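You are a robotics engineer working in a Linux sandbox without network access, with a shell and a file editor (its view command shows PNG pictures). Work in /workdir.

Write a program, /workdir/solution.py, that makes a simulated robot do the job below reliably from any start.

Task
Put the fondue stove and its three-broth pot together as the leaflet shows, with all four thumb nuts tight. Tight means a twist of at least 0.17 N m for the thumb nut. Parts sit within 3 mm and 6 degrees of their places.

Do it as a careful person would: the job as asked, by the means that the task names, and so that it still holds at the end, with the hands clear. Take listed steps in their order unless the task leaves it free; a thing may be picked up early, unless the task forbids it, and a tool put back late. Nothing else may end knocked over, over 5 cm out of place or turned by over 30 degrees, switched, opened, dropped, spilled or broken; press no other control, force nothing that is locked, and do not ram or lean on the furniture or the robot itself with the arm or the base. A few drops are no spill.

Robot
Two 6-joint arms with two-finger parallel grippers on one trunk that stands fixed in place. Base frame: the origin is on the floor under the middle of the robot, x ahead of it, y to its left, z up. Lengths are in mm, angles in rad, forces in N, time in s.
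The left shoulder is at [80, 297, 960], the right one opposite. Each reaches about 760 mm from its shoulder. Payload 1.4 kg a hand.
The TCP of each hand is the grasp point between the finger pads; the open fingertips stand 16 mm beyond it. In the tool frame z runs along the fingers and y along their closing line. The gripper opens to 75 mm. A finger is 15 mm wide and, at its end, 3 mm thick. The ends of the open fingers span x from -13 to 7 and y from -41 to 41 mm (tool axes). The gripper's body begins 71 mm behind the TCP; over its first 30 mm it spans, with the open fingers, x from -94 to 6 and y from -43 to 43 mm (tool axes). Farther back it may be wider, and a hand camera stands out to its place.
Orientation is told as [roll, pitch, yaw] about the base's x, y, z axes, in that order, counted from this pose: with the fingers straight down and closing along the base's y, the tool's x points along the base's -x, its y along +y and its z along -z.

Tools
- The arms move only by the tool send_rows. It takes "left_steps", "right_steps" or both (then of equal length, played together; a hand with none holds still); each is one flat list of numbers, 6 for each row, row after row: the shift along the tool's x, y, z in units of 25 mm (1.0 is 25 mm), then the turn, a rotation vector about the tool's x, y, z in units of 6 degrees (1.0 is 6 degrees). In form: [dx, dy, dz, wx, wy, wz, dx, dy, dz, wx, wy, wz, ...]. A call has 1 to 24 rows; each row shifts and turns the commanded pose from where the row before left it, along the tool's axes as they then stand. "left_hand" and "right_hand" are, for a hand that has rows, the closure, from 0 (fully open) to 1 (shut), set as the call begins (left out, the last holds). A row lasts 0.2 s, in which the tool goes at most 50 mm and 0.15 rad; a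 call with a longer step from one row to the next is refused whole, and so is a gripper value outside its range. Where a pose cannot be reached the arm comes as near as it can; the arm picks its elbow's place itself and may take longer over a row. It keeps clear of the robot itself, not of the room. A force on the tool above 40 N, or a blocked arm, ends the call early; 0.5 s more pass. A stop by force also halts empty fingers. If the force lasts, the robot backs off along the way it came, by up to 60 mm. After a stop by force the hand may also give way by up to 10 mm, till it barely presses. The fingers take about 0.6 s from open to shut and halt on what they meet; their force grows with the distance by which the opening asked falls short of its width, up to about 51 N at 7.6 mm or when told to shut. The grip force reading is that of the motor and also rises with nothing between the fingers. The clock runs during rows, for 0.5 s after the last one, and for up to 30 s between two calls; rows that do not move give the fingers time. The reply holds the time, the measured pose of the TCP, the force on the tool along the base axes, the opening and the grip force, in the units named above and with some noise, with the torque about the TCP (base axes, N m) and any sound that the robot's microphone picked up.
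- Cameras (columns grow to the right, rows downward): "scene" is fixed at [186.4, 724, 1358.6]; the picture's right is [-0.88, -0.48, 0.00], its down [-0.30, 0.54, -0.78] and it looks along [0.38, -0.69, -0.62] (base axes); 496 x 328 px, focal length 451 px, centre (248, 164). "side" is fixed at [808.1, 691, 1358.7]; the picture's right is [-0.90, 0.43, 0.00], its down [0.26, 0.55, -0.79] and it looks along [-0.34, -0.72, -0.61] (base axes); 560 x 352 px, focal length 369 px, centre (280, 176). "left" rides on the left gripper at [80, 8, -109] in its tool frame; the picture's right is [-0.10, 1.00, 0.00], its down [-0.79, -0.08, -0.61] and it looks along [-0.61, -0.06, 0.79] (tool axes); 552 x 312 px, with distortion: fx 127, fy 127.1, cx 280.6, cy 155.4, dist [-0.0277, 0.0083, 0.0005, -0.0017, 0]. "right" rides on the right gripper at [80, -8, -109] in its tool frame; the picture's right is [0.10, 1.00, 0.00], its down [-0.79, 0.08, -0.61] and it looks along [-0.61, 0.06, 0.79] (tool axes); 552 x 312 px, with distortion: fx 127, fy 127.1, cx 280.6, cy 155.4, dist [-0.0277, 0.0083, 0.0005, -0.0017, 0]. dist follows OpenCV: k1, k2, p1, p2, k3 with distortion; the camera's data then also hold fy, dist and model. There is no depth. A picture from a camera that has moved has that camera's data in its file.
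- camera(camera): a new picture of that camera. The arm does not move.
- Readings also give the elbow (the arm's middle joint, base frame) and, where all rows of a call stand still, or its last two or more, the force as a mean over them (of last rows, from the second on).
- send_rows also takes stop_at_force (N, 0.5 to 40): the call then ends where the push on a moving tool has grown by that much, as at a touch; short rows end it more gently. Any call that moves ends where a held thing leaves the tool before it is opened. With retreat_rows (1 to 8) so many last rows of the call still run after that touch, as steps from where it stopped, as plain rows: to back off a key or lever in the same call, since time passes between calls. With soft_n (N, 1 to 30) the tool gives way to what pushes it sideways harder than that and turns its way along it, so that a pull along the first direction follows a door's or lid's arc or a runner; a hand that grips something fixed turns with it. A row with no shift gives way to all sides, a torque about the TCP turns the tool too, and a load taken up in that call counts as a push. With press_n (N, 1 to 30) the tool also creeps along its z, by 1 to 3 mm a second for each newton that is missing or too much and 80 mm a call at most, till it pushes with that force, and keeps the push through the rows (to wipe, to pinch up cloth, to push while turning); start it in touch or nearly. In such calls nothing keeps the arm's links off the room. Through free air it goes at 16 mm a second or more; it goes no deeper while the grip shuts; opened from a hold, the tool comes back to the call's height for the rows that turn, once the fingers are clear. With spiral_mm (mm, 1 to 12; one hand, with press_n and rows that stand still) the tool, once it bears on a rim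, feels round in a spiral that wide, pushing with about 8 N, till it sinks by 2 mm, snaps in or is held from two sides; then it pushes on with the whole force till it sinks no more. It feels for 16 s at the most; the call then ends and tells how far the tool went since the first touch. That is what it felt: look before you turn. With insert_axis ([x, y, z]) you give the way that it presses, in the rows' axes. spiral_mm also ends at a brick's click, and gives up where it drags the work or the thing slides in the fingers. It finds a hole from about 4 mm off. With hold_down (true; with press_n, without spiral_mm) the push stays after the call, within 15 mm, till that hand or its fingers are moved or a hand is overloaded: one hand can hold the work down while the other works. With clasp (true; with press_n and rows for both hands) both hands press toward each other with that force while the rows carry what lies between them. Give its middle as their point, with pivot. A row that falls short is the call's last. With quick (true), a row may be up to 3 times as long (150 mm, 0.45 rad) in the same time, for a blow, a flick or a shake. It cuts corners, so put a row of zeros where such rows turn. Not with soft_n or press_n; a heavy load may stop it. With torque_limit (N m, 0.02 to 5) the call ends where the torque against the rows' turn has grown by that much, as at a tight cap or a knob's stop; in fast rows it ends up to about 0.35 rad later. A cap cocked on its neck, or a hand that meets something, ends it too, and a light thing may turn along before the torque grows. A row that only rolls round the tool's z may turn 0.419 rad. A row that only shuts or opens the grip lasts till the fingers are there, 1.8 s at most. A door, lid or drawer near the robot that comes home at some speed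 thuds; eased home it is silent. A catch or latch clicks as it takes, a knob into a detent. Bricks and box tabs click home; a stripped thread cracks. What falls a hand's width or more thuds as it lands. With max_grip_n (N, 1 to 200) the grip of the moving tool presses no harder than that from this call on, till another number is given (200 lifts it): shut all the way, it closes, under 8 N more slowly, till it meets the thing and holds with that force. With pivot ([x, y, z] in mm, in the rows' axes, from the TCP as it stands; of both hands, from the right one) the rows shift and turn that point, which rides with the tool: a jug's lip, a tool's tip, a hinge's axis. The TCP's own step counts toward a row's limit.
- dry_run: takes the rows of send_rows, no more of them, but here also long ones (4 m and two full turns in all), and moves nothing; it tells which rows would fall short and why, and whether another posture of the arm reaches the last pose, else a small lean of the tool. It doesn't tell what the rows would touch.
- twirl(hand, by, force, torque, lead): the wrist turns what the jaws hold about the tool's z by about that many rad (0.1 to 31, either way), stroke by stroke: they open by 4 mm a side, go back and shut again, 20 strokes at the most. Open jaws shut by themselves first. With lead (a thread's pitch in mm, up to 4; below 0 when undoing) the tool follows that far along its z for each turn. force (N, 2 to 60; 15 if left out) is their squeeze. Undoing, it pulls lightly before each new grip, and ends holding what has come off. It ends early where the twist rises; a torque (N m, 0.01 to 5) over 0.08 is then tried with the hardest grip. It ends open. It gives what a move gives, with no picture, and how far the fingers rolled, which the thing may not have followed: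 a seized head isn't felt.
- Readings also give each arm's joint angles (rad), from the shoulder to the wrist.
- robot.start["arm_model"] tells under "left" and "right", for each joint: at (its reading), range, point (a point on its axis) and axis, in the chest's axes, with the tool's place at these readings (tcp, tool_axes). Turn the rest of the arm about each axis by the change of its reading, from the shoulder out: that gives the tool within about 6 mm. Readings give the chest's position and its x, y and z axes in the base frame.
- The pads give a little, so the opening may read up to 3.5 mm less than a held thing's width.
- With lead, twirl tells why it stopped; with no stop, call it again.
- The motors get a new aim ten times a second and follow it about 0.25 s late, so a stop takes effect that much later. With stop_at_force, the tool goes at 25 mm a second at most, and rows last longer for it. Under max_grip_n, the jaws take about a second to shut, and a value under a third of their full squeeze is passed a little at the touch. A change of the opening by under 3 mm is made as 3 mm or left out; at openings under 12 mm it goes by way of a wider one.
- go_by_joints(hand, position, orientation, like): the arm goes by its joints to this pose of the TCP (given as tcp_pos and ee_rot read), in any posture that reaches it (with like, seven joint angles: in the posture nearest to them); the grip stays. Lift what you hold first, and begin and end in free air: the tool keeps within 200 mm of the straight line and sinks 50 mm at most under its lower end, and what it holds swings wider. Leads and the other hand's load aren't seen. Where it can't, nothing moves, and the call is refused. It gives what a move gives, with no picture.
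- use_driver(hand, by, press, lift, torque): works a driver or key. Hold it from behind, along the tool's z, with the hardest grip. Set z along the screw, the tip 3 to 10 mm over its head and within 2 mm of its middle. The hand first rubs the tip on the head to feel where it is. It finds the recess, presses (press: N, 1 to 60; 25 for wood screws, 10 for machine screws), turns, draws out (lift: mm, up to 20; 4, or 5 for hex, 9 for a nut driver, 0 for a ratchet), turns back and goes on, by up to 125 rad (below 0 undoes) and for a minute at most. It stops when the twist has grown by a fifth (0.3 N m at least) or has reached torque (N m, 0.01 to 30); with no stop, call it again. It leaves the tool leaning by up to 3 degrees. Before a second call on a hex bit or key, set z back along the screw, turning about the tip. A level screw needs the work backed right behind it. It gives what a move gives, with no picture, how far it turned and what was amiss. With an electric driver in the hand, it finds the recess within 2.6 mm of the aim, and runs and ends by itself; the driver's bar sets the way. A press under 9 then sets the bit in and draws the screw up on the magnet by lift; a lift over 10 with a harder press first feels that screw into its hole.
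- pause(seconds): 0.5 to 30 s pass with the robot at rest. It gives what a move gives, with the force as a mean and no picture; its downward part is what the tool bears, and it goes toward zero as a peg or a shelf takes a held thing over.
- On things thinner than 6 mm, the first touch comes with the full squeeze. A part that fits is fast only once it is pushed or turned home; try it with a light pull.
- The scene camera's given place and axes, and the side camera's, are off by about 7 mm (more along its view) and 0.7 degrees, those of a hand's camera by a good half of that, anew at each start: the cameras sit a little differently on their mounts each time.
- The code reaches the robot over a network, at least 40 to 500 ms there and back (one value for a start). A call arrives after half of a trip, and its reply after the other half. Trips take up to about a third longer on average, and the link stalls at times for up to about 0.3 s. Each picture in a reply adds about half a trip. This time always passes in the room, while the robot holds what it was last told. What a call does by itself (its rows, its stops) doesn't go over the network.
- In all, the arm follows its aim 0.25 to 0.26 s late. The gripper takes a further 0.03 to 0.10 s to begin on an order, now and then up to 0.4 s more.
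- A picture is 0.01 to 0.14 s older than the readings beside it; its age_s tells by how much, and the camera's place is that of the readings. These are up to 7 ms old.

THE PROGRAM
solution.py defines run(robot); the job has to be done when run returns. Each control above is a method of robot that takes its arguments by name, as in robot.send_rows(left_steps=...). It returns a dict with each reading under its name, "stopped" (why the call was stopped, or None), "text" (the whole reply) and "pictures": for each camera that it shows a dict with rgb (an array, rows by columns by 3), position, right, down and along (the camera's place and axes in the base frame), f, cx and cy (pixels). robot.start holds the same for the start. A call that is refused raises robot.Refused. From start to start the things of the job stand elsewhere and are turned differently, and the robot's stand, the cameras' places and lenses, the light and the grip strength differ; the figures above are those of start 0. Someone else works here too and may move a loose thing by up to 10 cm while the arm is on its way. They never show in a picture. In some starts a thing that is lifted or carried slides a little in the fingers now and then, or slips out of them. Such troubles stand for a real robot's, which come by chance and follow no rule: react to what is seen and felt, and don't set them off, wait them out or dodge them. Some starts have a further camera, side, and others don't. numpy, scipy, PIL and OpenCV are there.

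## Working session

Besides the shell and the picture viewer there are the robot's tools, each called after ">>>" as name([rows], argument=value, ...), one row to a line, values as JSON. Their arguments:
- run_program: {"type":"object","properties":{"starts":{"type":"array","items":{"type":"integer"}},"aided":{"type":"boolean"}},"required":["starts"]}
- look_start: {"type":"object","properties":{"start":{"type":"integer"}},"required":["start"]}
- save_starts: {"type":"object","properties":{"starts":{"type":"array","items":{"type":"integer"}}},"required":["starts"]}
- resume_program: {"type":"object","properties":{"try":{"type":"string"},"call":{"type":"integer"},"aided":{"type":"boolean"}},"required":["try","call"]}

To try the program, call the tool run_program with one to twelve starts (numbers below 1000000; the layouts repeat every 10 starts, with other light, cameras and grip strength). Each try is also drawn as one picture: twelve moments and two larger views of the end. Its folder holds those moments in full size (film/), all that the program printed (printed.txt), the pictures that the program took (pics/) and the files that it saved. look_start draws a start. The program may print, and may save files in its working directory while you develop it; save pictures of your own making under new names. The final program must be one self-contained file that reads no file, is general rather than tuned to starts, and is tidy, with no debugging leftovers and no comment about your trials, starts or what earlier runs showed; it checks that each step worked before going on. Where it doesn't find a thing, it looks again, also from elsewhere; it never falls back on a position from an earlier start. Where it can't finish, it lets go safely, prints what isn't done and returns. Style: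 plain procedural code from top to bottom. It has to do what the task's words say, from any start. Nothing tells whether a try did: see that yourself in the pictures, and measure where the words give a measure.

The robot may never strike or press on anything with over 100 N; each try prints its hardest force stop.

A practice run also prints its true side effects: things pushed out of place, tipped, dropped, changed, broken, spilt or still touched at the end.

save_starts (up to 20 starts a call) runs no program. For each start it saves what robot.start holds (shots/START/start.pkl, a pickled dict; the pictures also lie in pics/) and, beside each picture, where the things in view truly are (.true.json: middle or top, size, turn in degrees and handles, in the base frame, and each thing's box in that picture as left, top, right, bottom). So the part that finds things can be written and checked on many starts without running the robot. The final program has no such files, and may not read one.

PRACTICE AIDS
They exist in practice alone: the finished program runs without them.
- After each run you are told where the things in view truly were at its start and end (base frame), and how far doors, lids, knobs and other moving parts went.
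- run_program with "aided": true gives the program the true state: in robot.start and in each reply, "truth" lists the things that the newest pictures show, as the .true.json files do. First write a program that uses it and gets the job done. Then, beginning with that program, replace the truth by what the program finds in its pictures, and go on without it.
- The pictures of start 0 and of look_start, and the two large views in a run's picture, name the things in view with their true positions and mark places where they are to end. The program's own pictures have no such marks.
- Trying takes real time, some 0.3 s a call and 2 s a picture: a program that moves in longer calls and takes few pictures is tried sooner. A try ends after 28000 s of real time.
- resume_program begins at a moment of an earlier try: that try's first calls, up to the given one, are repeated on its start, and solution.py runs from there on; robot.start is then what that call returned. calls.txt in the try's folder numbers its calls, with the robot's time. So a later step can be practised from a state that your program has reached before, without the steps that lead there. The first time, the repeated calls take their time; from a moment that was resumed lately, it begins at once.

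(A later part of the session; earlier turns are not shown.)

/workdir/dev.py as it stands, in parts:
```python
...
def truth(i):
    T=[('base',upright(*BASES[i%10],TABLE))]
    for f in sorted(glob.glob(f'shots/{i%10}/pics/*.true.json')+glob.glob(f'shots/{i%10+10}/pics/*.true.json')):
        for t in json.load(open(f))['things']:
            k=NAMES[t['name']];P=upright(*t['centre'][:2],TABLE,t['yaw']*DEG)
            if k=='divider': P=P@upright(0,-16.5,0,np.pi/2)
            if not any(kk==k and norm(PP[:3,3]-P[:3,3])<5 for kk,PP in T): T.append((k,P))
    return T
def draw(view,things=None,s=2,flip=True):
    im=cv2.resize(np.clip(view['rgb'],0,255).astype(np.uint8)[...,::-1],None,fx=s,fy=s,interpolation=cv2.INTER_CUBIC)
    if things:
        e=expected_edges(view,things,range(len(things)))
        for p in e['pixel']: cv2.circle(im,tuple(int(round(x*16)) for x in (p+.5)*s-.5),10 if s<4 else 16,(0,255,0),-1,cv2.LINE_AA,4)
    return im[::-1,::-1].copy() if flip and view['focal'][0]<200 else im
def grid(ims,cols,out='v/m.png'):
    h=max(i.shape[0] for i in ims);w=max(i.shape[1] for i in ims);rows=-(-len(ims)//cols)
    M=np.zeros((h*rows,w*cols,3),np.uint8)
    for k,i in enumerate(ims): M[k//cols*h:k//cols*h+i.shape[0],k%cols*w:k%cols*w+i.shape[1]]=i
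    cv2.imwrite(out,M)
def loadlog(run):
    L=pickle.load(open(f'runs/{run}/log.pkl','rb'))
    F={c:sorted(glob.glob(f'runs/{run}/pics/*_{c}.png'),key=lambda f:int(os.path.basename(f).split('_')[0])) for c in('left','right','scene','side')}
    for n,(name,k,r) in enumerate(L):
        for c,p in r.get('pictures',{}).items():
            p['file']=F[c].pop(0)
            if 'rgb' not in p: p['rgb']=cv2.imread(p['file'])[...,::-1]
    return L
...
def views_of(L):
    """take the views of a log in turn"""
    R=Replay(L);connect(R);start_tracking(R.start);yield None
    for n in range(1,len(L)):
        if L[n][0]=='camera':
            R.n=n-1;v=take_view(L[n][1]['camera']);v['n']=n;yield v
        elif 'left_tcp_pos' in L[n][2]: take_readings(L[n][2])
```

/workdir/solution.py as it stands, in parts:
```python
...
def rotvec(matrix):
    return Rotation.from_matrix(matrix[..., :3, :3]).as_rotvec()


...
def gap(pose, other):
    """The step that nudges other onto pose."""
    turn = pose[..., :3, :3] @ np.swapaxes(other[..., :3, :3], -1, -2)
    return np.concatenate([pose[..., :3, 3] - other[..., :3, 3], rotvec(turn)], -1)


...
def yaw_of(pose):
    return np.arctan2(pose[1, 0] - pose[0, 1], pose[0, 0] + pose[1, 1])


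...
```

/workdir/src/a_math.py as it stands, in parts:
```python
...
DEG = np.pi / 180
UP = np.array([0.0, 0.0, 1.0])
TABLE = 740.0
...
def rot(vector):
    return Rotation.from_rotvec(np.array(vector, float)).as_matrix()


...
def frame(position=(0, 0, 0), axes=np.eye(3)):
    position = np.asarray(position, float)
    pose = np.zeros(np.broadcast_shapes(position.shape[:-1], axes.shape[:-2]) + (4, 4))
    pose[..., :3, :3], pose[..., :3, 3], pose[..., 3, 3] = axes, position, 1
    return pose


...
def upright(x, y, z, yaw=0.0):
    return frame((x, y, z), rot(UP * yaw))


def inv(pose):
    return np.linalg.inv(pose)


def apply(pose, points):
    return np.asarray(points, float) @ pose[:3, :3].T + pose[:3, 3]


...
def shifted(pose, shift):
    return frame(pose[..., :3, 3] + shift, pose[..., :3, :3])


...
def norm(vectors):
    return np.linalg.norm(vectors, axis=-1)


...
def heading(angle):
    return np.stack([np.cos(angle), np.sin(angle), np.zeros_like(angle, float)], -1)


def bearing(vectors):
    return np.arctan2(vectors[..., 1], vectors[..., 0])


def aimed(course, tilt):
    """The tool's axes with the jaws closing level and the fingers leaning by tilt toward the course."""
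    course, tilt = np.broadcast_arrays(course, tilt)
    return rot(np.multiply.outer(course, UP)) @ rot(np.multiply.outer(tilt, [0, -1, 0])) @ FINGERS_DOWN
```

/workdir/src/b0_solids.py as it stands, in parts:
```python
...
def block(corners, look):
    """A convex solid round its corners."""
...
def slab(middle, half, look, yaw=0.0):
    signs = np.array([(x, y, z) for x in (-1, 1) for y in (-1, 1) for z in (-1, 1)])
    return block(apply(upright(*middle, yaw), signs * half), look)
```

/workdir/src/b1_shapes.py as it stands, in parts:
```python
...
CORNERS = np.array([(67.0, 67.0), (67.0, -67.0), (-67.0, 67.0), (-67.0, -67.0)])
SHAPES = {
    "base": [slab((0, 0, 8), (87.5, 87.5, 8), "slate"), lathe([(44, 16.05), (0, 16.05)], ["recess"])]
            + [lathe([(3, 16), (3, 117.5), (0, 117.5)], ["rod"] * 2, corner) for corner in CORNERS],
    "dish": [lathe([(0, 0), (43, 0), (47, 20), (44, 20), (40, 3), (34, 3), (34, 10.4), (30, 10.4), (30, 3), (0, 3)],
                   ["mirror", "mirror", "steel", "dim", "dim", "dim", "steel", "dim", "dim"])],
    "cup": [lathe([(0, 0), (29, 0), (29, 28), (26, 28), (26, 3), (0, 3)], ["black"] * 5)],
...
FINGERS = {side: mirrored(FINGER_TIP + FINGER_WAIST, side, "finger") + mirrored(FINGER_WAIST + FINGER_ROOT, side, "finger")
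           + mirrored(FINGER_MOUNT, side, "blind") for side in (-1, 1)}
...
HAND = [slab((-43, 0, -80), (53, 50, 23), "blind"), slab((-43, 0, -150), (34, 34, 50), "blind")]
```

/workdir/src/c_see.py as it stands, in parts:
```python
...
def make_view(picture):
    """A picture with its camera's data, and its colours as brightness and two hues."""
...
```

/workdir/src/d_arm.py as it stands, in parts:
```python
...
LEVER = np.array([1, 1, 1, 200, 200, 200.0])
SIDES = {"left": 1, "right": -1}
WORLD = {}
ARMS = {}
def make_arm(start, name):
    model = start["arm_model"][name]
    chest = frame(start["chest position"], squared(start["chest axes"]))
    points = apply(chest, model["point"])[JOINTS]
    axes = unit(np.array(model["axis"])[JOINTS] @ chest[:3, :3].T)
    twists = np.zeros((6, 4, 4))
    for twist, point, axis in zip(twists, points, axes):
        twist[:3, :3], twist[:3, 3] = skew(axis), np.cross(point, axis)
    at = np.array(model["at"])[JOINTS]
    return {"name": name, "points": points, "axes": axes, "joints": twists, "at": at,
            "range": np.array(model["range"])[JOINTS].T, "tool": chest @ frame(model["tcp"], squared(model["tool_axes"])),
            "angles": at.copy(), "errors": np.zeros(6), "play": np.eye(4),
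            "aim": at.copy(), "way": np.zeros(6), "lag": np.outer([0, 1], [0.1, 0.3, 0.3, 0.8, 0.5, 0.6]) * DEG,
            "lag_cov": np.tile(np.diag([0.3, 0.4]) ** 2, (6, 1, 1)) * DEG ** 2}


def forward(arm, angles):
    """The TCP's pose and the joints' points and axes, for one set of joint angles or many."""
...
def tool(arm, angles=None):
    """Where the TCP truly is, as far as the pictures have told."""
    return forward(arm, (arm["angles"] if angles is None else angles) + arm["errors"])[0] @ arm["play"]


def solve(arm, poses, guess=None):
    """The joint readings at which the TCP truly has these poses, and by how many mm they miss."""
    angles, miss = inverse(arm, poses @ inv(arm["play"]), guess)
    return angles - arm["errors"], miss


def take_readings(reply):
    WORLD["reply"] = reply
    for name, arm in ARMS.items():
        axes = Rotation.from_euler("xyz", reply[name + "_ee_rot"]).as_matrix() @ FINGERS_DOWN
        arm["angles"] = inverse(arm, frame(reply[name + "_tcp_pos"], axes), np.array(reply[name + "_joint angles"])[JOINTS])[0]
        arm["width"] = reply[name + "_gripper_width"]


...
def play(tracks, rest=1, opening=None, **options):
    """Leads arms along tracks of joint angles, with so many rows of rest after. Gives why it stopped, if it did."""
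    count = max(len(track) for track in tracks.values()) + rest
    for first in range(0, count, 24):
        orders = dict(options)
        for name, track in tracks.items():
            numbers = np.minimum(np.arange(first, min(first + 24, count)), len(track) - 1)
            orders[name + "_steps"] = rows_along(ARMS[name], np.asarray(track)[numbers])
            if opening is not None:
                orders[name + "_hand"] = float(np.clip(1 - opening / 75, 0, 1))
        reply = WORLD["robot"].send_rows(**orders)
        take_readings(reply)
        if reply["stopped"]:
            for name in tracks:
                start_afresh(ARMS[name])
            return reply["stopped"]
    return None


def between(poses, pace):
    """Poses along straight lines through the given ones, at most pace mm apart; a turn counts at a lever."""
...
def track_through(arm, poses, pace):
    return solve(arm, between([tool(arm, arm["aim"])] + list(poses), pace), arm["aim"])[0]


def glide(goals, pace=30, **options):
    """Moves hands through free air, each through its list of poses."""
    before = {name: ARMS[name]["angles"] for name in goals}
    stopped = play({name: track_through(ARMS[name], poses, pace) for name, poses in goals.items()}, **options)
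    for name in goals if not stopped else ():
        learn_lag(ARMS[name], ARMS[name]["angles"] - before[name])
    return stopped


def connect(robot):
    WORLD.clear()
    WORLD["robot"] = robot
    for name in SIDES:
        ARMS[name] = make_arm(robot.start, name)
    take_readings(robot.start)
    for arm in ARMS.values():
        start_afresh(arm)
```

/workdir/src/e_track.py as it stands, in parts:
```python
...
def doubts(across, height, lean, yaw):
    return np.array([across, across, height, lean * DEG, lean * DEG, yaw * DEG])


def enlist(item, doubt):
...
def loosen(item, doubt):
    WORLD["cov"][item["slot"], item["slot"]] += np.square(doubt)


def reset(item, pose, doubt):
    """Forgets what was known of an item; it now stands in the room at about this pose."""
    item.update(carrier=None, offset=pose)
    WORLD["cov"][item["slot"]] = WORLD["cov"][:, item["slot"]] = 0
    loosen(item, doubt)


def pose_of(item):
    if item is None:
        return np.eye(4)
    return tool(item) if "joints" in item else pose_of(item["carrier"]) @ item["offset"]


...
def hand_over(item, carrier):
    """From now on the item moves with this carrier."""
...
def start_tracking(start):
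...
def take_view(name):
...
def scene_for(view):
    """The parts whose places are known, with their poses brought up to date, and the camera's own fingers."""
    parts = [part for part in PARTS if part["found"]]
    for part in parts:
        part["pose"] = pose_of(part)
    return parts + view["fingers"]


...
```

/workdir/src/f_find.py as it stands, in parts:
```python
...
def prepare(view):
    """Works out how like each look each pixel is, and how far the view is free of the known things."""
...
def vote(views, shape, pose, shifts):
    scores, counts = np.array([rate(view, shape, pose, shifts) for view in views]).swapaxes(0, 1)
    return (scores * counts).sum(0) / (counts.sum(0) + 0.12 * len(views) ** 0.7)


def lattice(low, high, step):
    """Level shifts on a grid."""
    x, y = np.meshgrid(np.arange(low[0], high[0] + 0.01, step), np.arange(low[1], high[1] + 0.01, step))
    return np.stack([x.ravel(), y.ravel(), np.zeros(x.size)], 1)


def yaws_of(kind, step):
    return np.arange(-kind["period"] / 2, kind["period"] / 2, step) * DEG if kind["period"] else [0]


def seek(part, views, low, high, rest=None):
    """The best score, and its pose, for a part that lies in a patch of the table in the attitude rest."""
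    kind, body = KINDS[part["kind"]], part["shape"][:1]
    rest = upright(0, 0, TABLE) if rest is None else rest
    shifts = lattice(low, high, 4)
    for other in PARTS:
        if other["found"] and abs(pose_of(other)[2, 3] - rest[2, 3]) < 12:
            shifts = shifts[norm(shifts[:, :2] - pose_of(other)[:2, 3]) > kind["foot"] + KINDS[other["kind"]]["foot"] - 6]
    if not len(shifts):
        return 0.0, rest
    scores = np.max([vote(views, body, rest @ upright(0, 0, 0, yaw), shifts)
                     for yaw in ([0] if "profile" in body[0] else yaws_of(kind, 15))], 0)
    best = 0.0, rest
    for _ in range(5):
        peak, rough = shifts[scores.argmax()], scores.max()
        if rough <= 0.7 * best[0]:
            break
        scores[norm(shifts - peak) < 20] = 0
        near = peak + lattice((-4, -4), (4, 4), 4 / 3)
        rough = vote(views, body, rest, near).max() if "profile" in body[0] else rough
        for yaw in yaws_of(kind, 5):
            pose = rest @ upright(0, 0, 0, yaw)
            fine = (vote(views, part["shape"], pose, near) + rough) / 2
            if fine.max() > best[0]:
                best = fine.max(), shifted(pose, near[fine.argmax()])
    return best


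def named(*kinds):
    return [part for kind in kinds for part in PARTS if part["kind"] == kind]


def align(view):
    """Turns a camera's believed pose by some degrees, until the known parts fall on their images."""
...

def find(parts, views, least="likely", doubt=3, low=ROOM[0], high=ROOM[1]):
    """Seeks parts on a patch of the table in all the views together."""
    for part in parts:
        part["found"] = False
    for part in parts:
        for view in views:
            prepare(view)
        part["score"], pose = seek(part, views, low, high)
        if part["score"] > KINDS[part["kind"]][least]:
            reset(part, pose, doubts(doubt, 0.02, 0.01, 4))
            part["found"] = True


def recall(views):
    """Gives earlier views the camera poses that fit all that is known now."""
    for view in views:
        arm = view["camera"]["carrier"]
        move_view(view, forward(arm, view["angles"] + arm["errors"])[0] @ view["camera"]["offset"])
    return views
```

```bash
cd /workdir && export OMP_NUM_THREADS=1 OPENBLAS_NUM_THREADS=1
cat > src/b2_kinds.py <<'E'

# foot: radius on the table; period: degrees after which it looks the same (0: round);
# sure, likely: the scores that count as a find in one picture and in several.
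KINDS = {
    "base": dict(count=1, foot=87, period=90, sure=0.42, likely=0.3),
    "pot": dict(count=1, foot=63, period=180, sure=0.33, likely=0.22),
    "ring": dict(count=1, foot=75, period=90, sure=0.45, likely=0.35),
    "tin": dict(count=1, foot=25, period=0, sure=0.4, likely=0.3),
    "cover": dict(count=1, foot=29, period=0, sure=0.4, likely=0.3),
    "cup": dict(count=1, foot=29, period=0, sure=0.5, likely=0.35),
    "snuffer": dict(count=1, foot=25, period=0, sure=0.5, likely=0.3),
    "guard": dict(count=1, foot=72, period=0, sure=0.4, likely=0.22),
    "dish": dict(count=1, foot=45, period=0, sure=0.4, likely=0.24),
    "leg": dict(count=4, foot=11, period=0, sure=0.4, likely=0.27),
    "nut": dict(count=4, foot=12, period=0, sure=0.4, likely=0.3),
    "divider": dict(count=1, foot=20, period=120, sure=0.4, likely=0.28),
}
ROOM = (230, -640), (870, 540)

# width: what lies between the pads; opening: on the way there; low, top: the heights between which the pads hold;
# wall, flare: for a part that is held by its wall, that wall's radius at height 0 and its lean.
GRIPS = {
    "base": dict(width=6, opening=30, low=55, top=85),
    "dish": dict(width=3, opening=17, low=9, top=20, wall=41.5, flare=11 * DEG),
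    "cup": dict(width=58, opening=75, low=11, top=28),
    "tin": dict(width=50, opening=67, low=27, top=38),
    "cover": dict(width=58, opening=75, low=3, top=19),
    "snuffer": dict(width=15, opening=33, low=9, top=22),
    "leg": dict(width=22, opening=42, low=45, top=80),
    "ring": dict(width=18.5, opening=36, low=1.5, top=10, wall=66),
    "nut": dict(width=24, opening=42, low=1.5, top=13),
    "pot": dict(width=3, opening=22, low=58, top=90, wall=61.3, flare=4.7 * DEG),
    "divider": dict(width=17, opening=35, low=74, top=96),
    "guard": dict(width=4, opening=20, low=15, top=23, wall=45),
}

# The leaflet's steps in order. height: of the part's place above the table; entry: how far above
# that place it first meets its seat; yaw: its turn on the base, where that matters.
SEATS = {
    "dish": dict(height=13, entry=3),
    "cup": dict(height=16, entry=7.5),
    "tin": dict(height=19, entry=25),
    "cover": dict(height=44, entry=13),
    "snuffer": dict(height=59, entry=4),
    "leg": dict(height=16, entry=101.5),
    "ring": dict(height=96, entry=21.5),
    "nut": dict(height=106, entry=11.5),
    "pot": dict(height=101, entry=5, yaw=90 * DEG),
    "divider": dict(height=109, entry=82),
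    "guard": dict(height=183, entry=8),
}
E
cat > src/g_plan.py <<'E'

# ---------------------------------------------------------------- planning

COURSES = np.arange(36) * 10 * DEG
TILTS = np.arange(0, 71, 5) * DEG


def skin(shape):
    """Points all over a shape."""
    points = []
    for solid in shape:
        points += [np.linspace(a, b, int(norm(b - a) / 5) + 2) for a, b in solid.get("edges", ())]
        for a, b in zip(solid.get("profile", ())[:-1], solid.get("profile", ())[1:]):
            for radius, z in np.linspace(a, b, int(norm(b - a) / 10) + 2):
                angles = np.linspace(0, 2 * np.pi, int(1.2 * radius) + 5, endpoint=False)
                points.append(solid["at"] + UP * z + radius * heading(angles))
    return np.unique(np.concatenate(points).round(1), axis=0)


SKINS = {kind: skin(shape) for kind, shape in SHAPES.items()}


def hand_blocks(arm, opening, load=None):
    """The convex solids of a hand, and of the part that it holds, in the tool's frame."""
    blocks = [block(solid["corners"] + (0, side * opening / 2, 0), "blind") for side in (-1, 1) for solid in FINGERS[side]]
    blocks += HAND + HAND_CAMERA[SIDES[arm["name"]]]
    if load:
        points = apply(load["offset"], SKINS[load["kind"]])
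        ways = np.array(np.meshgrid(*[(-1, 0, 1)] * 3)).reshape(3, -1).T @ load["offset"][:3, :3].T
        blocks.append(block(points[np.unique((points @ ways.T).argmax(0))], "blind"))
    return blocks


def clearances(poses, blocks, things):
    """How near the blocks come, at each of the poses, to each of the things."""
    result = np.full((len(poses), len(things)), 25.0)
    corners = np.concatenate([solid["corners"] for solid in blocks])
    low, high = corners.min(0) - 25, corners.max(0) + 25
    floor = (poses[:, 2, :3] @ corners.T).min(1) + poses[:, 2, 3] - 25
    for k, thing in enumerate(things):
        points = apply(pose_of(thing), SKINS[thing["kind"]])
        near = np.flatnonzero((floor < points[:, 2].max()) & (norm(poses[:, :2, 3] - points[:, :2].mean(0)) < 330))
        local = ((points - poses[near, None, :3, 3]) @ poses[near, :3, :3]).astype(np.float32)
        rows, columns = np.nonzero(np.all((local > low) & (local < high), -1) & (points[:, 2] > floor[near, None]))
        local = local[rows, columns].T
        apart = np.min([(solid["planes"][:, :3] @ local + solid["planes"][:, 3:]).max(0) for solid in blocks], 0)
        np.minimum.at(result[:, k], near[rows], apart)
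    return result


def strain(arm, poses):
    """The cost of the arm's posture for each of the poses: it grows near full stretch and near the joints' stops."""
    cost = np.full(poses.shape[:-2], np.inf)
    near = norm(poses[..., :3, 3] - 240 * poses[..., :3, 2] - arm["points"][1]) < 620
    if near.any():
        angles, miss = solve(arm, poses[near])
        _, points, axes = forward(arm, angles)
        upper, lower = (np.cross(points[:, k + 1] - points[:, k], axes[:, 1]) for k in (1, 2))
        slack = norm(upper) + norm(lower) - norm(upper + lower)
        room = np.minimum(angles - arm["range"][0], arm["range"][1] - angles).min(1) / DEG
        cost[near] = np.where((miss < 0.3) & (slack > 3) & (room > 3), 2 * np.exp(-slack / 14) + 3 * np.exp(-room / 8), np.inf)
    return cost


def trespass(poses, blocks):
    """The cost of coming near the table, or of reaching out beyond the patch of it that the parts have shown to be free."""
    corners = np.concatenate([solid["corners"] for solid in blocks[2:3] + blocks[5:6] + HAND + blocks[8:10]])
    world = poses[:, None, :3, 3] + corners @ np.swapaxes(poses[:, :3, :3], 1, 2)
    low, high = WORLD["patch"]
    beyond = np.maximum(np.maximum(low[1] - world[..., 1], world[..., 1] - high[1] - 40), world[..., 0] - high[0]).max(1)
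    height = world[..., 2].min(1) - TABLE
    return np.where(height > 8, 0.03 * np.maximum(beyond, 0) + 3 * np.exp(-height / 8), np.inf)


def room_needed(thing, own):
    """Small parts that stand loose are given a wide berth; the part in question and the stove need less."""
    return -1.0 if thing is own else 0.0 if on_stove(thing) else 7.0 if thing["kind"] == "leg" else 3.0


def on_stove(part):
    return part["kind"] == "base" or part["carrier"] is PARTS[0]


def pose_costs(arm, poses, opening, things, own, rise):
    """What it costs to come down by rise to each of the poses; infinite where the hand would touch something."""
    cost = np.maximum(strain(arm, poses), strain(arm, shifted(poses, UP * rise)))
    blocks, possible = hand_blocks(arm, opening), np.isfinite(cost)
    apart = np.min([clearances(shifted(poses[possible], UP * z), blocks, things) for z in (0, 18, 40)], 0)
    spare = apart - [room_needed(thing, own) for thing in things]
    cost[possible] += trespass(poses[possible], blocks) + np.where(spare > 0, 2 * np.exp(-np.abs(spare) / 5), np.inf).sum(1)
    return cost


def grips_of(kind):
    """The ways to hold a part, as TCP poses in its frame: by course, tilt and side."""
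    grip = GRIPS[kind]
    course, tilt, side = np.meshgrid(COURSES, TILTS, [-1, 1] if "wall" in grip else [0], indexing="ij")
    flare, bite = grip.get("flare", 0), 16 - min((grip["top"] - grip["low"]) / 2, 14)
    height = grip["low"] + 16 * np.cos(tilt) + 7 * np.sin(tilt)
    across = side * (grip.get("wall", 0) + np.tan(flare) * height)
    place = np.stack([-bite * np.sin(tilt) - np.cos(tilt), across, height], -1)
    turn = rot(np.multiply.outer(course, UP))
    return frame((turn @ place[..., None])[..., 0], turn @ rot(np.multiply.outer(side, [-flare, 0, 0])) @ aimed(0, tilt))


def known_parts(*but):
    return [part for part in PARTS if part["found"] and not any(part is other for other in but)]


def pick_costs(part, things=None):
    """By arm, the cost of each way to take hold of a part where it is."""
    poses = pose_of(part) @ grips_of(part["kind"])
    return {name: pose_costs(arm, poses, GRIPS[part["kind"]]["opening"], things or known_parts(), part, 45)
            + 0.6 * (TILTS[:, None] - 0.35) ** 2 for name, arm in ARMS.items()}


def place_costs(part, goal, rise, names=SIDES):
    """By arm, the cost of each way to hold a part at a goal."""
    poses = goal @ grips_of(part["kind"])
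    return {name: pose_costs(ARMS[name], poses, GRIPS[part["kind"]]["opening"], known_parts(part), part, rise)
            for name in names}


def best_transfer(part, picks, places, goal, period):
    """The cheapest grip that serves at both ends; the goal may be turned by any multiple of the period."""
    best = {"cost": np.inf}
    for name, place in places.items():
        for turn in range(0, len(COURSES), max(period // 10, 1)):
            cost = picks[name] + np.roll(place, -turn, 0)
            if cost.min() < best["cost"]:
                grip = grips_of(part["kind"])[np.unravel_index(cost.argmin(), cost.shape)]
                best = {"cost": cost.min(), "arm": ARMS[name], "grip": grip, "goal": goal @ upright(0, 0, 0, COURSES[turn])}
    return best


def route(arm, goal):
    """Poses on a way to the goal that is within reach and clear of the parts, or None."""
    start, load = tool(arm), arm.get("load")
    blocks, things = hand_blocks(arm, max(arm["width"], arm["opening"]), load), known_parts(load)
    best = np.inf, None
    for rise in (0, 30, 60, 100, 150, 200):
        for pull in (0, 50, 110):
            top = max(start[2, 3], goal[2, 3]) + rise
            ends = [[shifted(pose, UP * min(top - pose[2, 3], 90 - pull / 2)),
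                     shifted(pose, UP * (top - pose[2, 3]) + pull * heading(bearing(arm["points"][0] - pose[:3, 3])))]
                    for pose in (start, goal)]
            way = ends[0] + ends[1][::-1] + [goal]
            poses = between([start] + way, 15)
            cost = 0.004 * (rise + pull)
            if cost < best[0] and solve(arm, poses, arm["angles"])[1].max() < 1:
                spare = clearances(poses, blocks, things).min(1)
                cost += np.sum(np.exp(-spare / 4) - np.exp(-25 / 4)) * 5 + np.minimum(trespass(poses, blocks), 50).mean()
                best = min(best, (cost, way), key=lambda pair: pair[0])
    return best[1]
E
python - <<'E'
s=open('/workdir/src/b1_shapes.py').read()
s+='''HAND_CAMERA = {side: [block(apply(frame((86.7, 8 * side, -117.7), rot((0, -0.66, 0))), slab((0, 0, 0), (15, 15, 15), "blind")["corners"]),
                            "blind"), slab((40, 5 * side, -118), (50, 12, 9), "blind")] for side in (-1, 1)}
'''
open('/workdir/src/b1_shapes.py','w').write(s)
E
cat > t13.py <<'E'
exec(open('dev.py').read())
for i in map(int,sys.argv[1:]):
    L=loadlog(f'007_start1{i}');g=views_of(L);next(g);t0=time.time()
    for k,P in truth(i): PARTS.append(enlist(dict(kind=k,shape=SHAPES[k],carrier=None,offset=P,found=True),np.zeros(6)))
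    pts=np.concatenate([apply(pose_of(p),SKINS[p['kind']]) for p in PARTS]);WORLD['patch']=pts.min(0),pts.max(0)
    base=PARTS[0];o=f'{i} '
    for kind,seat in SEATS.items():
        for c in (sorted(CORNERS.tolist(),reverse=True) if KINDS[kind]['count']>1 else [(0,0)]):
            goal=pose_of(base)@upright(*c,seat['height'],seat.get('yaw',0))
            C=[p for p in named(kind) if not on_stove(p)]
            if not C: continue
            places=place_costs(C[0],goal,seat['entry']+15);R=[]
            for p in C:
                picks=pick_costs(p);b=best_transfer(p,picks,places,goal,KINDS[kind]['period']);R.append((b['cost'],min(x.min() for x in picks.values()),p,b))
            c,pc,p,b=min(R,key=lambda r:r[:2])
            if np.isfinite(c): o+=f"{kind[:3]} {b['arm']['name'][0]}{np.arccos(-b['grip'][2,2])/DEG:.0f}:{c:.1f} "
            else: o+=f"{kind[:3]} X({pc:.1f},{min(x.min() for x in places.values()):.1f}) "
            p.update(carrier=base,offset=inv(pose_of(base))@b.get('goal',goal))
    print(o,f'{time.time()-t0:.0f}s',flush=True)
E
python t13.py 0 1 2 3 4 > v/a.txt 2>&1 & python t13.py 5 6 7 8 9 > v/b.txt 2>&1; wait; cat v/a.txt v/b.txt
```

```text
Traceback (most recent call last):
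  File "/workdir/t13.py", line 12, in <module>
    places=place_costs(C[0],goal,seat['entry']+15);R=[]
  File "/workdir/src/g_plan.py", line 119, in place_costs
    poses = goal @ grips_of(part["kind"])
                   ~~~~~~~~^^^^^^^^^^^^^^
  File "/workdir/src/g_plan.py", line 102, in grips_of
    turn = rot(np.multiply.outer(course, UP))
  File "/workdir/src/a_math.py", line 16, in rot
    return Rotation.from_rotvec(np.array(vector, float)).as_matrix()
           ~~~~~~~~~~~~~~~~~~~~^^^^^^^^^^^^^^^^^^^^^^^^^
  File "scipy/spatial/transform/_rotation.pyx", line 1280, in scipy.spatial.transform._rotation.Rotation.from_rotvec
ValueError: Expected `rot_vec` to have shape (3,) or (N, 3), got (36, 15, 2, 3)
Traceback (most recent call last):
  File "/workdir/t13.py", line 12, in <module>
    places=place_costs(C[0],goal,seat['entry']+15);R=[]
  File "/workdir/src/g_plan.py", line 119, in place_costs
    poses = goal @ grips_of(part["kind"])
                   ~~~~~~~~^^^^^^^^^^^^^^
  File "/workdir/src/g_plan.py", line 102, in grips_of
    turn = rot(np.multiply.outer(course, UP))
  File "/workdir/src/a_math.py", line 16, in rot
    return Rotation.from_rotvec(np.array(vector, float)).as_matrix()
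           ~~~~~~~~~~~~~~~~~~~~^^^^^^^^^^^^^^^^^^^^^^^^^
  File "scipy/spatial/transform/_rotation.pyx", line 1280, in scipy.spatial.transform._rotation.Rotation.from_rotvec
ValueError: Expected `rot_vec` to have shape (3,) or (N, 3), got (36, 15, 2, 3)
```

```bash
cd /workdir && export OMP_NUM_THREADS=1 OPENBLAS_NUM_THREADS=1 && python - <<'E'
s=open('/workdir/src/a_math.py').read()
s=s.replace('''    return Rotation.from_rotvec(np.array(vector, float)).as_matrix()''','''    vector = np.array(vector, float)
    return Rotation.from_rotvec(vector.reshape(-1, 3)).as_matrix().reshape(vector.shape + (3,))''')
open('/workdir/src/a_math.py','w').write(s)
s=open('/workdir/src/g_plan.py').read()
s=s.replace('''        near = np.flatnonzero((floor < points[:, 2].max()) & (norm(poses[:, :2, 3] - points[:, :2].mean(0)) < 330))
''','''        near = np.flatnonzero((floor < points[:, 2].max()) & (norm(poses[:, :2, 3] - points[:, :2].mean(0)) < 330))
''')
open('/workdir/src/g_plan.py','w').write(s)
E
python t13.py 0 1 2 3 4 > v/a.txt 2>&1 & python t13.py 5 6 7 8 9 > v/b.txt 2>&1; wait; tail -n 5 v/a.txt v/b.txt
```

```text
==> v/a.txt <==
0 dis l27:2.9 cup r35:2.9 tin r35:2.4 cov l40:2.3 snu r30:3.2 leg l50:1.4 leg r55:1.3 leg l35:1.0 leg l45:1.0 rin l40:1.2 nut r45:2.1 nut r45:2.0 nut l40:1.5 pot r30:1.0 div r50:1.1 gua r40:1.6  14s
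1 dis l41:3.8 cup l35:3.6 tin l40:2.7 cov r40:2.3 snu l40:3.9 leg l60:1.6 leg r55:1.5 leg l35:1.0 leg l50:1.0 rin l40:1.3 nut l50:3.6 nut X(0.5,1.8) nut l30:1.4 pot r40:1.4 div r60:1.6 gua r50:1.9  10s
2 dis l36:5.8 cup r45:4.7 tin l45:3.6 cov r45:4.5 snu l50:4.0 leg l60:2.6 leg r60:2.6 leg l45:1.1 leg l55:1.2 rin l45:2.0 nut X(0.5,2.0) nut X(0.5,1.9) nut l35:1.5 pot r55:3.2 div r65:1.6 gua r55:2.9  9s
3 dis X(3.9,1.7) cup r40:3.7 tin r40:2.8 cov r40:2.4 snu r45:3.5 leg r65:4.5 leg r65:4.1 leg l50:1.2 leg l65:2.4 rin X(1.3,0.3) nut X(0.5,2.5) nut r50:4.2 nut l45:1.7 pot r50:2.0 div r65:1.3 gua r50:1.9  9s
4 dis l46:4.5 cup r35:3.0 tin r35:2.4 cov r35:2.1 snu l50:6.9 leg r55:1.9 leg r50:1.3 leg l45:1.1 leg l60:1.4 rin l50:2.7 nut r50:2.8 nut r50:2.8 nut l40:1.5 pot r40:1.3 div r55:1.0 gua r45:1.7  11s

==> v/b.txt <==
5 dis l51:9.1 cup r30:3.0 tin r35:2.5 cov r35:2.1 snu r30:3.2 leg r55:1.5 leg r50:1.3 leg l50:1.1 leg r60:1.6 rin r50:3.1 nut r45:2.3 nut r45:2.0 nut l40:1.7 pot r40:1.4 div r50:1.0 gua r40:1.6  10s
6 dis l27:2.7 cup r30:2.9 tin r20:2.3 cov l35:2.2 snu r30:3.2 leg l45:1.2 leg r45:1.2 leg l30:1.0 leg l40:1.0 rin l30:1.0 nut r40:1.7 nut l50:2.7 nut l25:1.4 pot r30:1.1 div r45:1.2 gua r35:1.5  15s
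7 dis l46:4.9 cup r35:3.1 tin l45:3.0 cov r40:2.2 snu r40:3.3 leg l60:1.8 leg r65:3.1 leg l40:1.0 leg l55:1.1 rin l45:1.5 nut l50:4.1 nut r45:3.1 nut l35:1.4 pot r45:1.6 div r55:1.2 gua r45:1.8  9s
8 dis X(inf,1.1) cup r35:3.2 tin r35:2.5 cov r40:2.2 snu l40:5.5 leg l60:1.8 leg r60:2.0 leg l40:1.0 leg l55:1.1 rin l45:1.8 nut l50:4.0 nut r45:3.0 nut l35:1.4 pot r45:1.5 div r55:1.1 gua r45:1.7  11s
9 dis l27:2.8 cup r20:2.8 tin r20:2.3 cov r20:1.9 snu r20:3.1 leg r45:1.3 leg r55:1.3 leg l50:1.4 leg l55:1.2 rin l35:1.1 nut r35:1.5 nut r35:1.5 nut l25:1.4 pot r30:1.0 div r40:0.9 gua r35:1.5  14s
```

```bash
cd /workdir && export OMP_NUM_THREADS=1 OPENBLAS_NUM_THREADS=1
python - <<'E'
s=open('/workdir/src/d_arm.py').read()
s=s.replace('''    return solve(arm, between([tool(arm, arm["aim"])] + list(poses), pace), arm["aim"])[0]


def glide(goals, pace=30, **options):
    """Moves hands through free air, each through its list of poses."""
''','''    arm["aim"] = arm["angles"]
    return solve(arm, between([tool(arm)] + list(poses), pace), arm["aim"])[0]


def glide(goals, pace=30, free=True, **options):
    """Moves hands, each through its list of poses; free tells that they touch nothing."""
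''').replace('for name in goals if not stopped else ():','for name in goals if free and not stopped else ():')
s=s.replace('''def connect(robot):''','''def settle(arm, goal, slack, tries=4):
    """Brings the TCP to a pose in small steps, till it is within so many mm of it."""
    for _ in range(tries):
        if norm(gap(goal, tool(arm)) * [1, 1, 0.5, 60, 60, 60]) < slack:
            break
        glide({arm["name"]: [goal]}, pace=8)


def set_jaws(arm, opening, force=200):
    arm["opening"] = opening
    take_readings(WORLD["robot"].send_rows(**{arm["name"] + "_steps": [0.0] * 6, arm["name"] + "_hand": 1 - opening / 75},
                                           max_grip_n=force))


def connect(robot):''')
s=s.replace('''"angles": at.copy(), "errors"''','''"angles": at.copy(), "opening": 75, "load": None, "errors"''')
s=s.replace('''                orders[name + "_hand"] = float(''','''                ARMS[name]["opening"] = opening
                orders[name + "_hand"] = float(''')
open('/workdir/src/d_arm.py','w').write(s)

s=open('/workdir/src/f_find.py').read()
a=s.index('def seek(');b=s.index('def named(')
s=s[:a]+'''def seek(part, views, low, high, rest=None):
    """Yields, the best first, scores and poses for a part that lies in a patch of the table in the attitude rest."""
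    kind, body = KINDS[part["kind"]], part["shape"][:1]
    rest = upright(0, 0, TABLE) if rest is None else rest
    shifts = lattice(low, high, 4)
    scores = np.max([vote(views, body, rest @ upright(0, 0, 0, yaw), shifts)
                     for yaw in ([0] if "profile" in body[0] else yaws_of(kind, 15))], 0)
    while True:
        for other in PARTS:
            if other["found"] and abs(pose_of(other)[2, 3] - rest[2, 3]) < 12:
                scores[norm(shifts[:, :2] - pose_of(other)[:2, 3]) < kind["foot"] + KINDS[other["kind"]]["foot"] - 6] = 0
        best, left = (0.0, rest), scores.copy()
        for _ in range(5):
            peak, rough = shifts[left.argmax()], left.max()
            if rough <= 0.7 * best[0]:
                break
            left[norm(shifts - peak) < 20] = 0
            near = peak + lattice((-4, -4), (4, 4), 4 / 3)
            rough = vote(views, body, rest, near).max() if "profile" in body[0] else rough
            for yaw in yaws_of(kind, 5):
                pose = rest @ upright(0, 0, 0, yaw)
                fine = (vote(views, part["shape"], pose, near) + rough) / 2
                if fine.max() > best[0]:
                    best = fine.max(), shifted(pose, near[fine.argmax()])
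        yield best


'''+s[b:]
a=s.index('def find(');b=s.index('def recall(')
s=s[:a]+'''def find(parts, views, least="likely", doubt=3, low=ROOM[0], high=ROOM[1]):
    """Seeks parts on a patch of the table in all the views together."""
    for part in parts:
        part["found"] = False
    for view in views:
        prepare(view)
    seekers = {part["kind"]: seek(part, views, low, high) for part in parts}
    for part in parts:
        part["score"], pose = next(seekers[part["kind"]])
        if part["score"] > KINDS[part["kind"]][least]:
            reset(part, pose, doubts(doubt, 0.02, 0.01, 4))
            part["found"] = True


'''+s[b:]
open('/workdir/src/f_find.py','w').write(s)
s=open('/workdir/src/b2_kinds.py').read()
for k,on in dict(dish='base',cup='dish',tin='cup',cover='tin',snuffer='cover',leg='base',ring='base',nut='base',pot='ring',divider='pot',guard='pot').items():
    s=s.replace(f'"{k}": dict(height=',f'"{k}": dict(on="{on}", height=')
open('/workdir/src/b2_kinds.py','w').write(s)
E
cat > src/h_survey.py <<'E'

# ---------------------------------------------------------------- looking about

# Where the left and the right hand look from: x, y, z, course and tilt in degrees.
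STATIONS = [((390, 220, 1000, -15, 25), (390, -260, 1000, 15, 25)),
            ((430, 330, 930, 5, 22), (430, -100, 930, 10, 22)),
            ((560, 240, 930, -5, 32), (560, -290, 930, -10, 32)),
            ((430, 80, 930, -15, 22), (380, -320, 930, -20, 18)),
            ((290, 270, 940, 0, 5), (290, -130, 940, 10, 5))]
HOMES = {"left": (320, 320, 1010, -15, 15), "right": (320, -300, 1010, 15, 15)}


def station(x, y, z, course, tilt):
    return frame((x, y, z), aimed(course * DEG, tilt * DEG))


def look(name, reaches=(5, 4, 3, 2, 2)):
    view = take_view(name)
    digest(view, reaches)
    return view


def missing(*kinds):
    return [part for part in named(*(kinds or KINDS)) if not part["found"]]


def survey():
    """Finds all the parts, and learns meanwhile how the arms' readings err."""
    for kind, facts in KINDS.items():
        for _ in range(facts["count"]):
            part = {"kind": kind, "shape": SHAPES[kind], "carrier": None, "offset": np.eye(4), "found": False}
            PARTS.append(enlist(part, np.zeros(6)))
    views = []
    for places in STATIONS:
        glide({name: [station(*place)] for name, place in zip(SIDES, places)})
        for name in SIDES:
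            view = take_view(name)
            if not views:
                find(named("ring", "tin", "cover", "leg", "base"), [view], "sure", 60)
            elif len(views) == 1:
                align(view)
            digest(view, (7, 6, 5, 4, 3, 2, 2))
            views.append(view)
        if len(views) == 2:
            find(missing("base", "pot", "cup", "guard"), recall(views), "sure", 8)
    find(named("base", "pot", "ring"), recall(views))
    find([part for part in PARTS if part["kind"] not in ("base", "pot", "ring")], views)
    points = np.concatenate([apply(pose_of(part), SKINS[part["kind"]]) for part in known_parts()])
    WORLD["patch"] = points.min(0), points.max(0)
    note("survey", " ".join(f"{p['kind'][:3]}{p['score'] * 100:.0f}" for p in PARTS))
E
cat > src/i_work.py <<'E'

# ---------------------------------------------------------------- handling parts


def travel(arm, goal, opening=None):
    """Takes a hand to a pose in free air, the other hand out of its way first."""
    other = ARMS["left" if arm["name"] == "right" else "right"]
    for mover, pose in ((other, station(*HOMES[other["name"]])), (arm, goal)):
        if norm(gap(pose, tool(mover)) * LEVER) > (40 if mover is other else 0):
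            way = route(mover, pose)
            if way is None:
                return False
            stopped = glide({mover["name"]: way}, opening=opening if mover is arm else None)
            if stopped:
                note("travel stopped:", stopped)
                return False
    return True


def shows(part):
    return part["shown"] > 4 and part["support"] > 0.45


def state(part):
    return f"{part['kind']} {part['support']:.2f}/{part['shown']:.0f}"


def grasp(part, arm, grip):
    """Brings the open fingers round a part and shuts them on it."""
    facts, name = GRIPS[part["kind"]], arm["name"]
    clear = facts["top"] - facts["low"] + 4
    if not travel(arm, shifted(pose_of(part) @ grip, UP * 45), facts["opening"]):
        return False
    before = pose_of(part)
    loosen(part, doubts(4, 0, 0, 4))
    look(name, (7, 6, 5, 4, 3, 2, 2))
    note(" hover", state(part), gap(pose_of(part), before)[[0, 1, 5]] * [1, 1, 1 / DEG])
    if not shows(part):
        return False
    settle(arm, shifted(pose_of(part) @ grip, UP * min(clear, 30)), 2)
    look(name)
    glide({name: [pose_of(part) @ grip]}, pace=10)
    settle(arm, pose_of(part) @ grip, 1.5, 2)
    note(" at", state(part), err(inv(grip) @ inv(pose_of(part)) @ tool(arm)))
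    set_jaws(arm, 0)
    note(" width", arm["width"], WORLD["reply"][name + "_grasp_force"])
    return facts["width"] - 5 < arm["width"] < facts["width"] + 4 and arm["width"] > 0.4


def pick(part, arm, grip):
    if not grasp(part, arm, grip):
        return False
    aside = (inv(tool(arm)) @ pose_of(part) @ grip)[1, 3]
    part["offset"] = inv(pose_of(part["carrier"])) @ shifted(pose_of(part), -aside * tool(arm)[:3, 1])
    loosen(part, doubts(1.5, 0.3, 1, 1))
    look(arm["name"])
    hand_over(part, arm)
    arm["load"] = part
    note(" shut", state(part), err(part["offset"] @ grip))
    arm["lag_cov"][:, 0, 0] += (0.3 * DEG) ** 2
    glide({arm["name"]: [shifted(tool(arm), UP * 35)]}, pace=12)
    loosen(part, doubts(1.5, 1.5, 3, 2))
    look(arm["name"], (7, 6, 5, 4, 3, 2, 2))
    note(" lifted", state(part), err(part["offset"] @ grip), arm["width"], WORLD["reply"][arm["name"] + "_ft_force"])
    return shows(part)


def held_at(part, pose, height=0.0):
    """The TCP's pose with the held part so far above a pose."""
    return shifted(pose, UP * height) @ inv(part["offset"])


def place_of(seat):
    """The pose that a seat asks of its part."""
    pose = pose_of(PARTS[0]) @ seat["offset"]
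    if seat["on"] is not PARTS[0]:
        pose[:2, 3] = pose_of(seat["on"])[:2, 3]
    return pose


def look_closely(arm, part):
    loosen(PARTS[0], doubts(1, 0, 0, 0.4))
    loosen(part, doubts(0.7, 0.7, 0.7, 0.5))
    look(arm["name"])


def feed_in(part, arm, seat):
    """Lowers the held part into the mouth of its seat; where it only meets the rim, lifts it and tries close by."""
    name, entry = arm["name"], seat["entry"]
    offsets = lattice((-4, -4), (4, 4), 0.25)
    chances = np.exp(-0.5 * (norm(offsets) / 1.2) ** 2)
    for attempt in range(16):
        aim = offsets[ndimage.gaussian_filter(chances.reshape(33, 33), 3).argmax()]
        settle(arm, shifted(held_at(part, place_of(seat), entry + 4), aim), 0.7)
        if attempt % 4 == 0:
            look_closely(arm, part)
            settle(arm, shifted(held_at(part, place_of(seat), entry + 4), aim), 0.7)
        above = gap(pose_of(part), place_of(seat))
        glide({name: [shifted(held_at(part, place_of(seat), entry - 9), aim)]}, pace=4, free=False)
        off = gap(pose_of(part), place_of(seat))
        note(" peck", state(part), aim[:2], above[:3] - UP * entry, off[:3] - UP * entry, off[3:] / DEG)
        if off[2] < entry - min(3.5, 0.6 * entry) or entry < 6:
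            return True
        chances *= 1 - 0.8 * np.exp(-0.5 * (norm(offsets[:, :2] - off[:2]) / 0.9) ** 4)
    return False


def let_go(arm, opening):
    """Takes the load off the fingers, opens them and lifts them away."""
    part = arm["load"]
    glide({arm["name"]: [shifted(tool(arm), UP * 0.3)]}, free=False)
    set_jaws(arm, opening)
    if part:
        hand_over(part, None)
    arm["load"] = None
    arm["lag_cov"][:, 0, 0] += (0.3 * DEG) ** 2
    glide({arm["name"]: [shifted(tool(arm), UP * 42)]}, pace=12)


def put(part, arm, seat):
    name = arm["name"]
    if not travel(arm, held_at(part, place_of(seat), seat["entry"] + 18)):
        return False
    loosen(PARTS[0], doubts(3, 0, 0, 1))
    loosen(part, doubts(1.5, 1.5, 2, 2))
    look(name, (7, 6, 5, 4, 3, 2, 2))
    note(" over", state(part), state(PARTS[0]), err(inv(place_of(seat)) @ pose_of(part)))
    entered = feed_in(part, arm, seat)
    if entered:
        glide({name: [held_at(part, place_of(seat), -9)]}, pace=8, free=False)
        note(" down", err(inv(place_of(seat)) @ pose_of(part)), WORLD["reply"][name + "_ft_force"])
        look_closely(arm, part)
        note(" seen", state(part), err(inv(place_of(seat)) @ pose_of(part)))
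    let_go(arm, GRIPS[part["kind"]]["opening"])
    hand_over(part, PARTS[0])
    loosen(part, doubts(1.5, 1.5, 2, 2))
    look_closely(arm, part)
    note(" left", state(part), err(inv(place_of(seat)) @ pose_of(part)), "base", err(pose_of(PARTS[0])))
    return entered


def fit(kind, spot):
    facts = SEATS[kind]
    seat = {"on": named(facts["on"])[0], "entry": facts["entry"], "offset": upright(*spot, facts["height"], facts.get("yaw", 0))}
    parts = [part for part in named(kind) if part["found"] and not on_stove(part)]
    places = place_costs(parts[0], place_of(seat), seat["entry"] + 18)
    plans = [(best_transfer(part, pick_costs(part), places, place_of(seat), KINDS[kind]["period"]), part) for part in parts]
    plan, part = min(plans, key=lambda pair: pair[0]["cost"])
    note("fit", kind, spot, plan["arm"]["name"], f"cost {plan['cost']:.1f} tilt {np.arccos(-plan['grip'][2, 2]) / DEG:.0f}")
    seat["offset"] = upright(*spot, facts["height"], yaw_of(inv(pose_of(PARTS[0])) @ plan["goal"]))
    return pick(part, plan["arm"], plan["grip"]) and put(part, plan["arm"], seat)
E
cat > z_run.py <<'E'

def run(robot):
    connect(robot)
    start_tracking(robot.start)
    survey()
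    for kind in ("dish", "cup", "tin", "cover", "snuffer", "leg", "ring"):
        for spot in CORNERS if KINDS[kind]["count"] > 1 else [(0, 0)]:
            if not fit(kind, spot):
                return
E
cat > devlog.py <<'E'

# ---- development wrapper (not in the final program)
import pickle as _pickle, time as _time, traceback as _tb
np.set_printoptions(precision=1, suppress=True, linewidth=170)
_LOG = []; _NOTES = []; _SEEN = {}
def err(P): return np.r_[P[:3, 3], rotvec(P) / DEG]
def note(*a): _NOTES.append(f'{len(_LOG) - 1} ' + ' '.join(' '.join(str(x).split()).replace('[ ', '[').replace(' ]', ']') if isinstance(x, np.ndarray) else str(x) for x in a))
def _strip(r):
    r = dict(r); r['pictures'] = {c: {k: v for k, v in p.items() if k != 'rgb'} for c, p in r.get('pictures', {}).items()}
    return r
class _Spy:
    def __init__(s, robot): s.r = robot; s.start = robot.start; s.Refused = robot.Refused; _LOG.append(('start', {}, _strip(robot.start)))
    def __getattr__(s, n):
        def f(**k):
            r = getattr(s.r, n)(**k); _LOG.append((n, k, _strip(r)))
            if r.get('stopped'): note('STOP', r['stopped'])
            return r
        return f
_digest = digest
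def digest(view, *a):
    _digest(view, *a); arm = view['camera']['carrier']
    _SEEN[len(_LOG) - 1] = dict(pose=view['pose'], tool=tool(arm) if arm else None, things=[(t['kind'], t['pose'], t.get('support'), t.get('shown'), t['offset'][1, 3]) for t in scene_for(view)])
_run = run
def run(robot):
    t0 = _time.time(); c0 = _time.process_time()
    try: _run(_Spy(robot))
    except BaseException: print(_tb.format_exc()[-900:])
    finally:
        _pickle.dump(_LOG, open('log.pkl', 'wb')); _pickle.dump(_SEEN, open('seen.pkl', 'wb')); open('notes.txt', 'w').write('\n'.join(_NOTES) + '\n')
        print('DEV calls', len(_LOG), 'pics', sum(n == 'camera' for n, k, r in _LOG), 'real', round(_time.time() - t0), 'cpu', round(_time.process_time() - c0))
E
cat > mk.sh <<'E'
cd /workdir; cat src/*.py ${1:-z_run.py} devlog.py > solution.py; python -m pyflakes solution.py 2>/dev/null | grep -v redefinition | head; python -c "import solution"
E
cat > show.py <<'E'
# show.py run scale cols n[:l,t,r,b] ...   overlays of the believed scene on the pictures of calls n (crop in the turned picture); n- = no overlay
exec(open('dev.py').read())
run,s,cols=sys.argv[1],float(sys.argv[2]),int(sys.argv[3]);run=os.path.basename(glob.glob(f'runs/{run}*')[0])
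L=loadlog(run);S=pickle.load(open(f'runs/{run}/seen.pkl','rb'));ims=[];crop=None
def logged(n):
    v=make_view(next(iter(L[n][2]['pictures'].values())));v['pose']=S[n]['pose']
    return v,[dict(kind=k,pose=P,shape=SHAPES[k] if k!='finger' else FINGERS[1 if y>0 else -1]) for k,P,_,_,y in S[n]['things']]
for a in sys.argv[4:]:
    a,_,c=a.partition(':');n=max(k for k in S if k<=int(a.rstrip('-')));crop=[int(int(x)*s) for x in c.split(',')] if c else crop
    v,T=logged(n);im=draw(v,None if a[-1]=='-' else T,s)
    if crop: im=im[crop[1]:crop[3],crop[0]:crop[2]].copy()
    cv2.putText(im,str(n),(3,14),0,.5,(0,255,255));ims.append(im)
grid(ims,cols)
E
bash mk.sh
```

```text
(no output)
```

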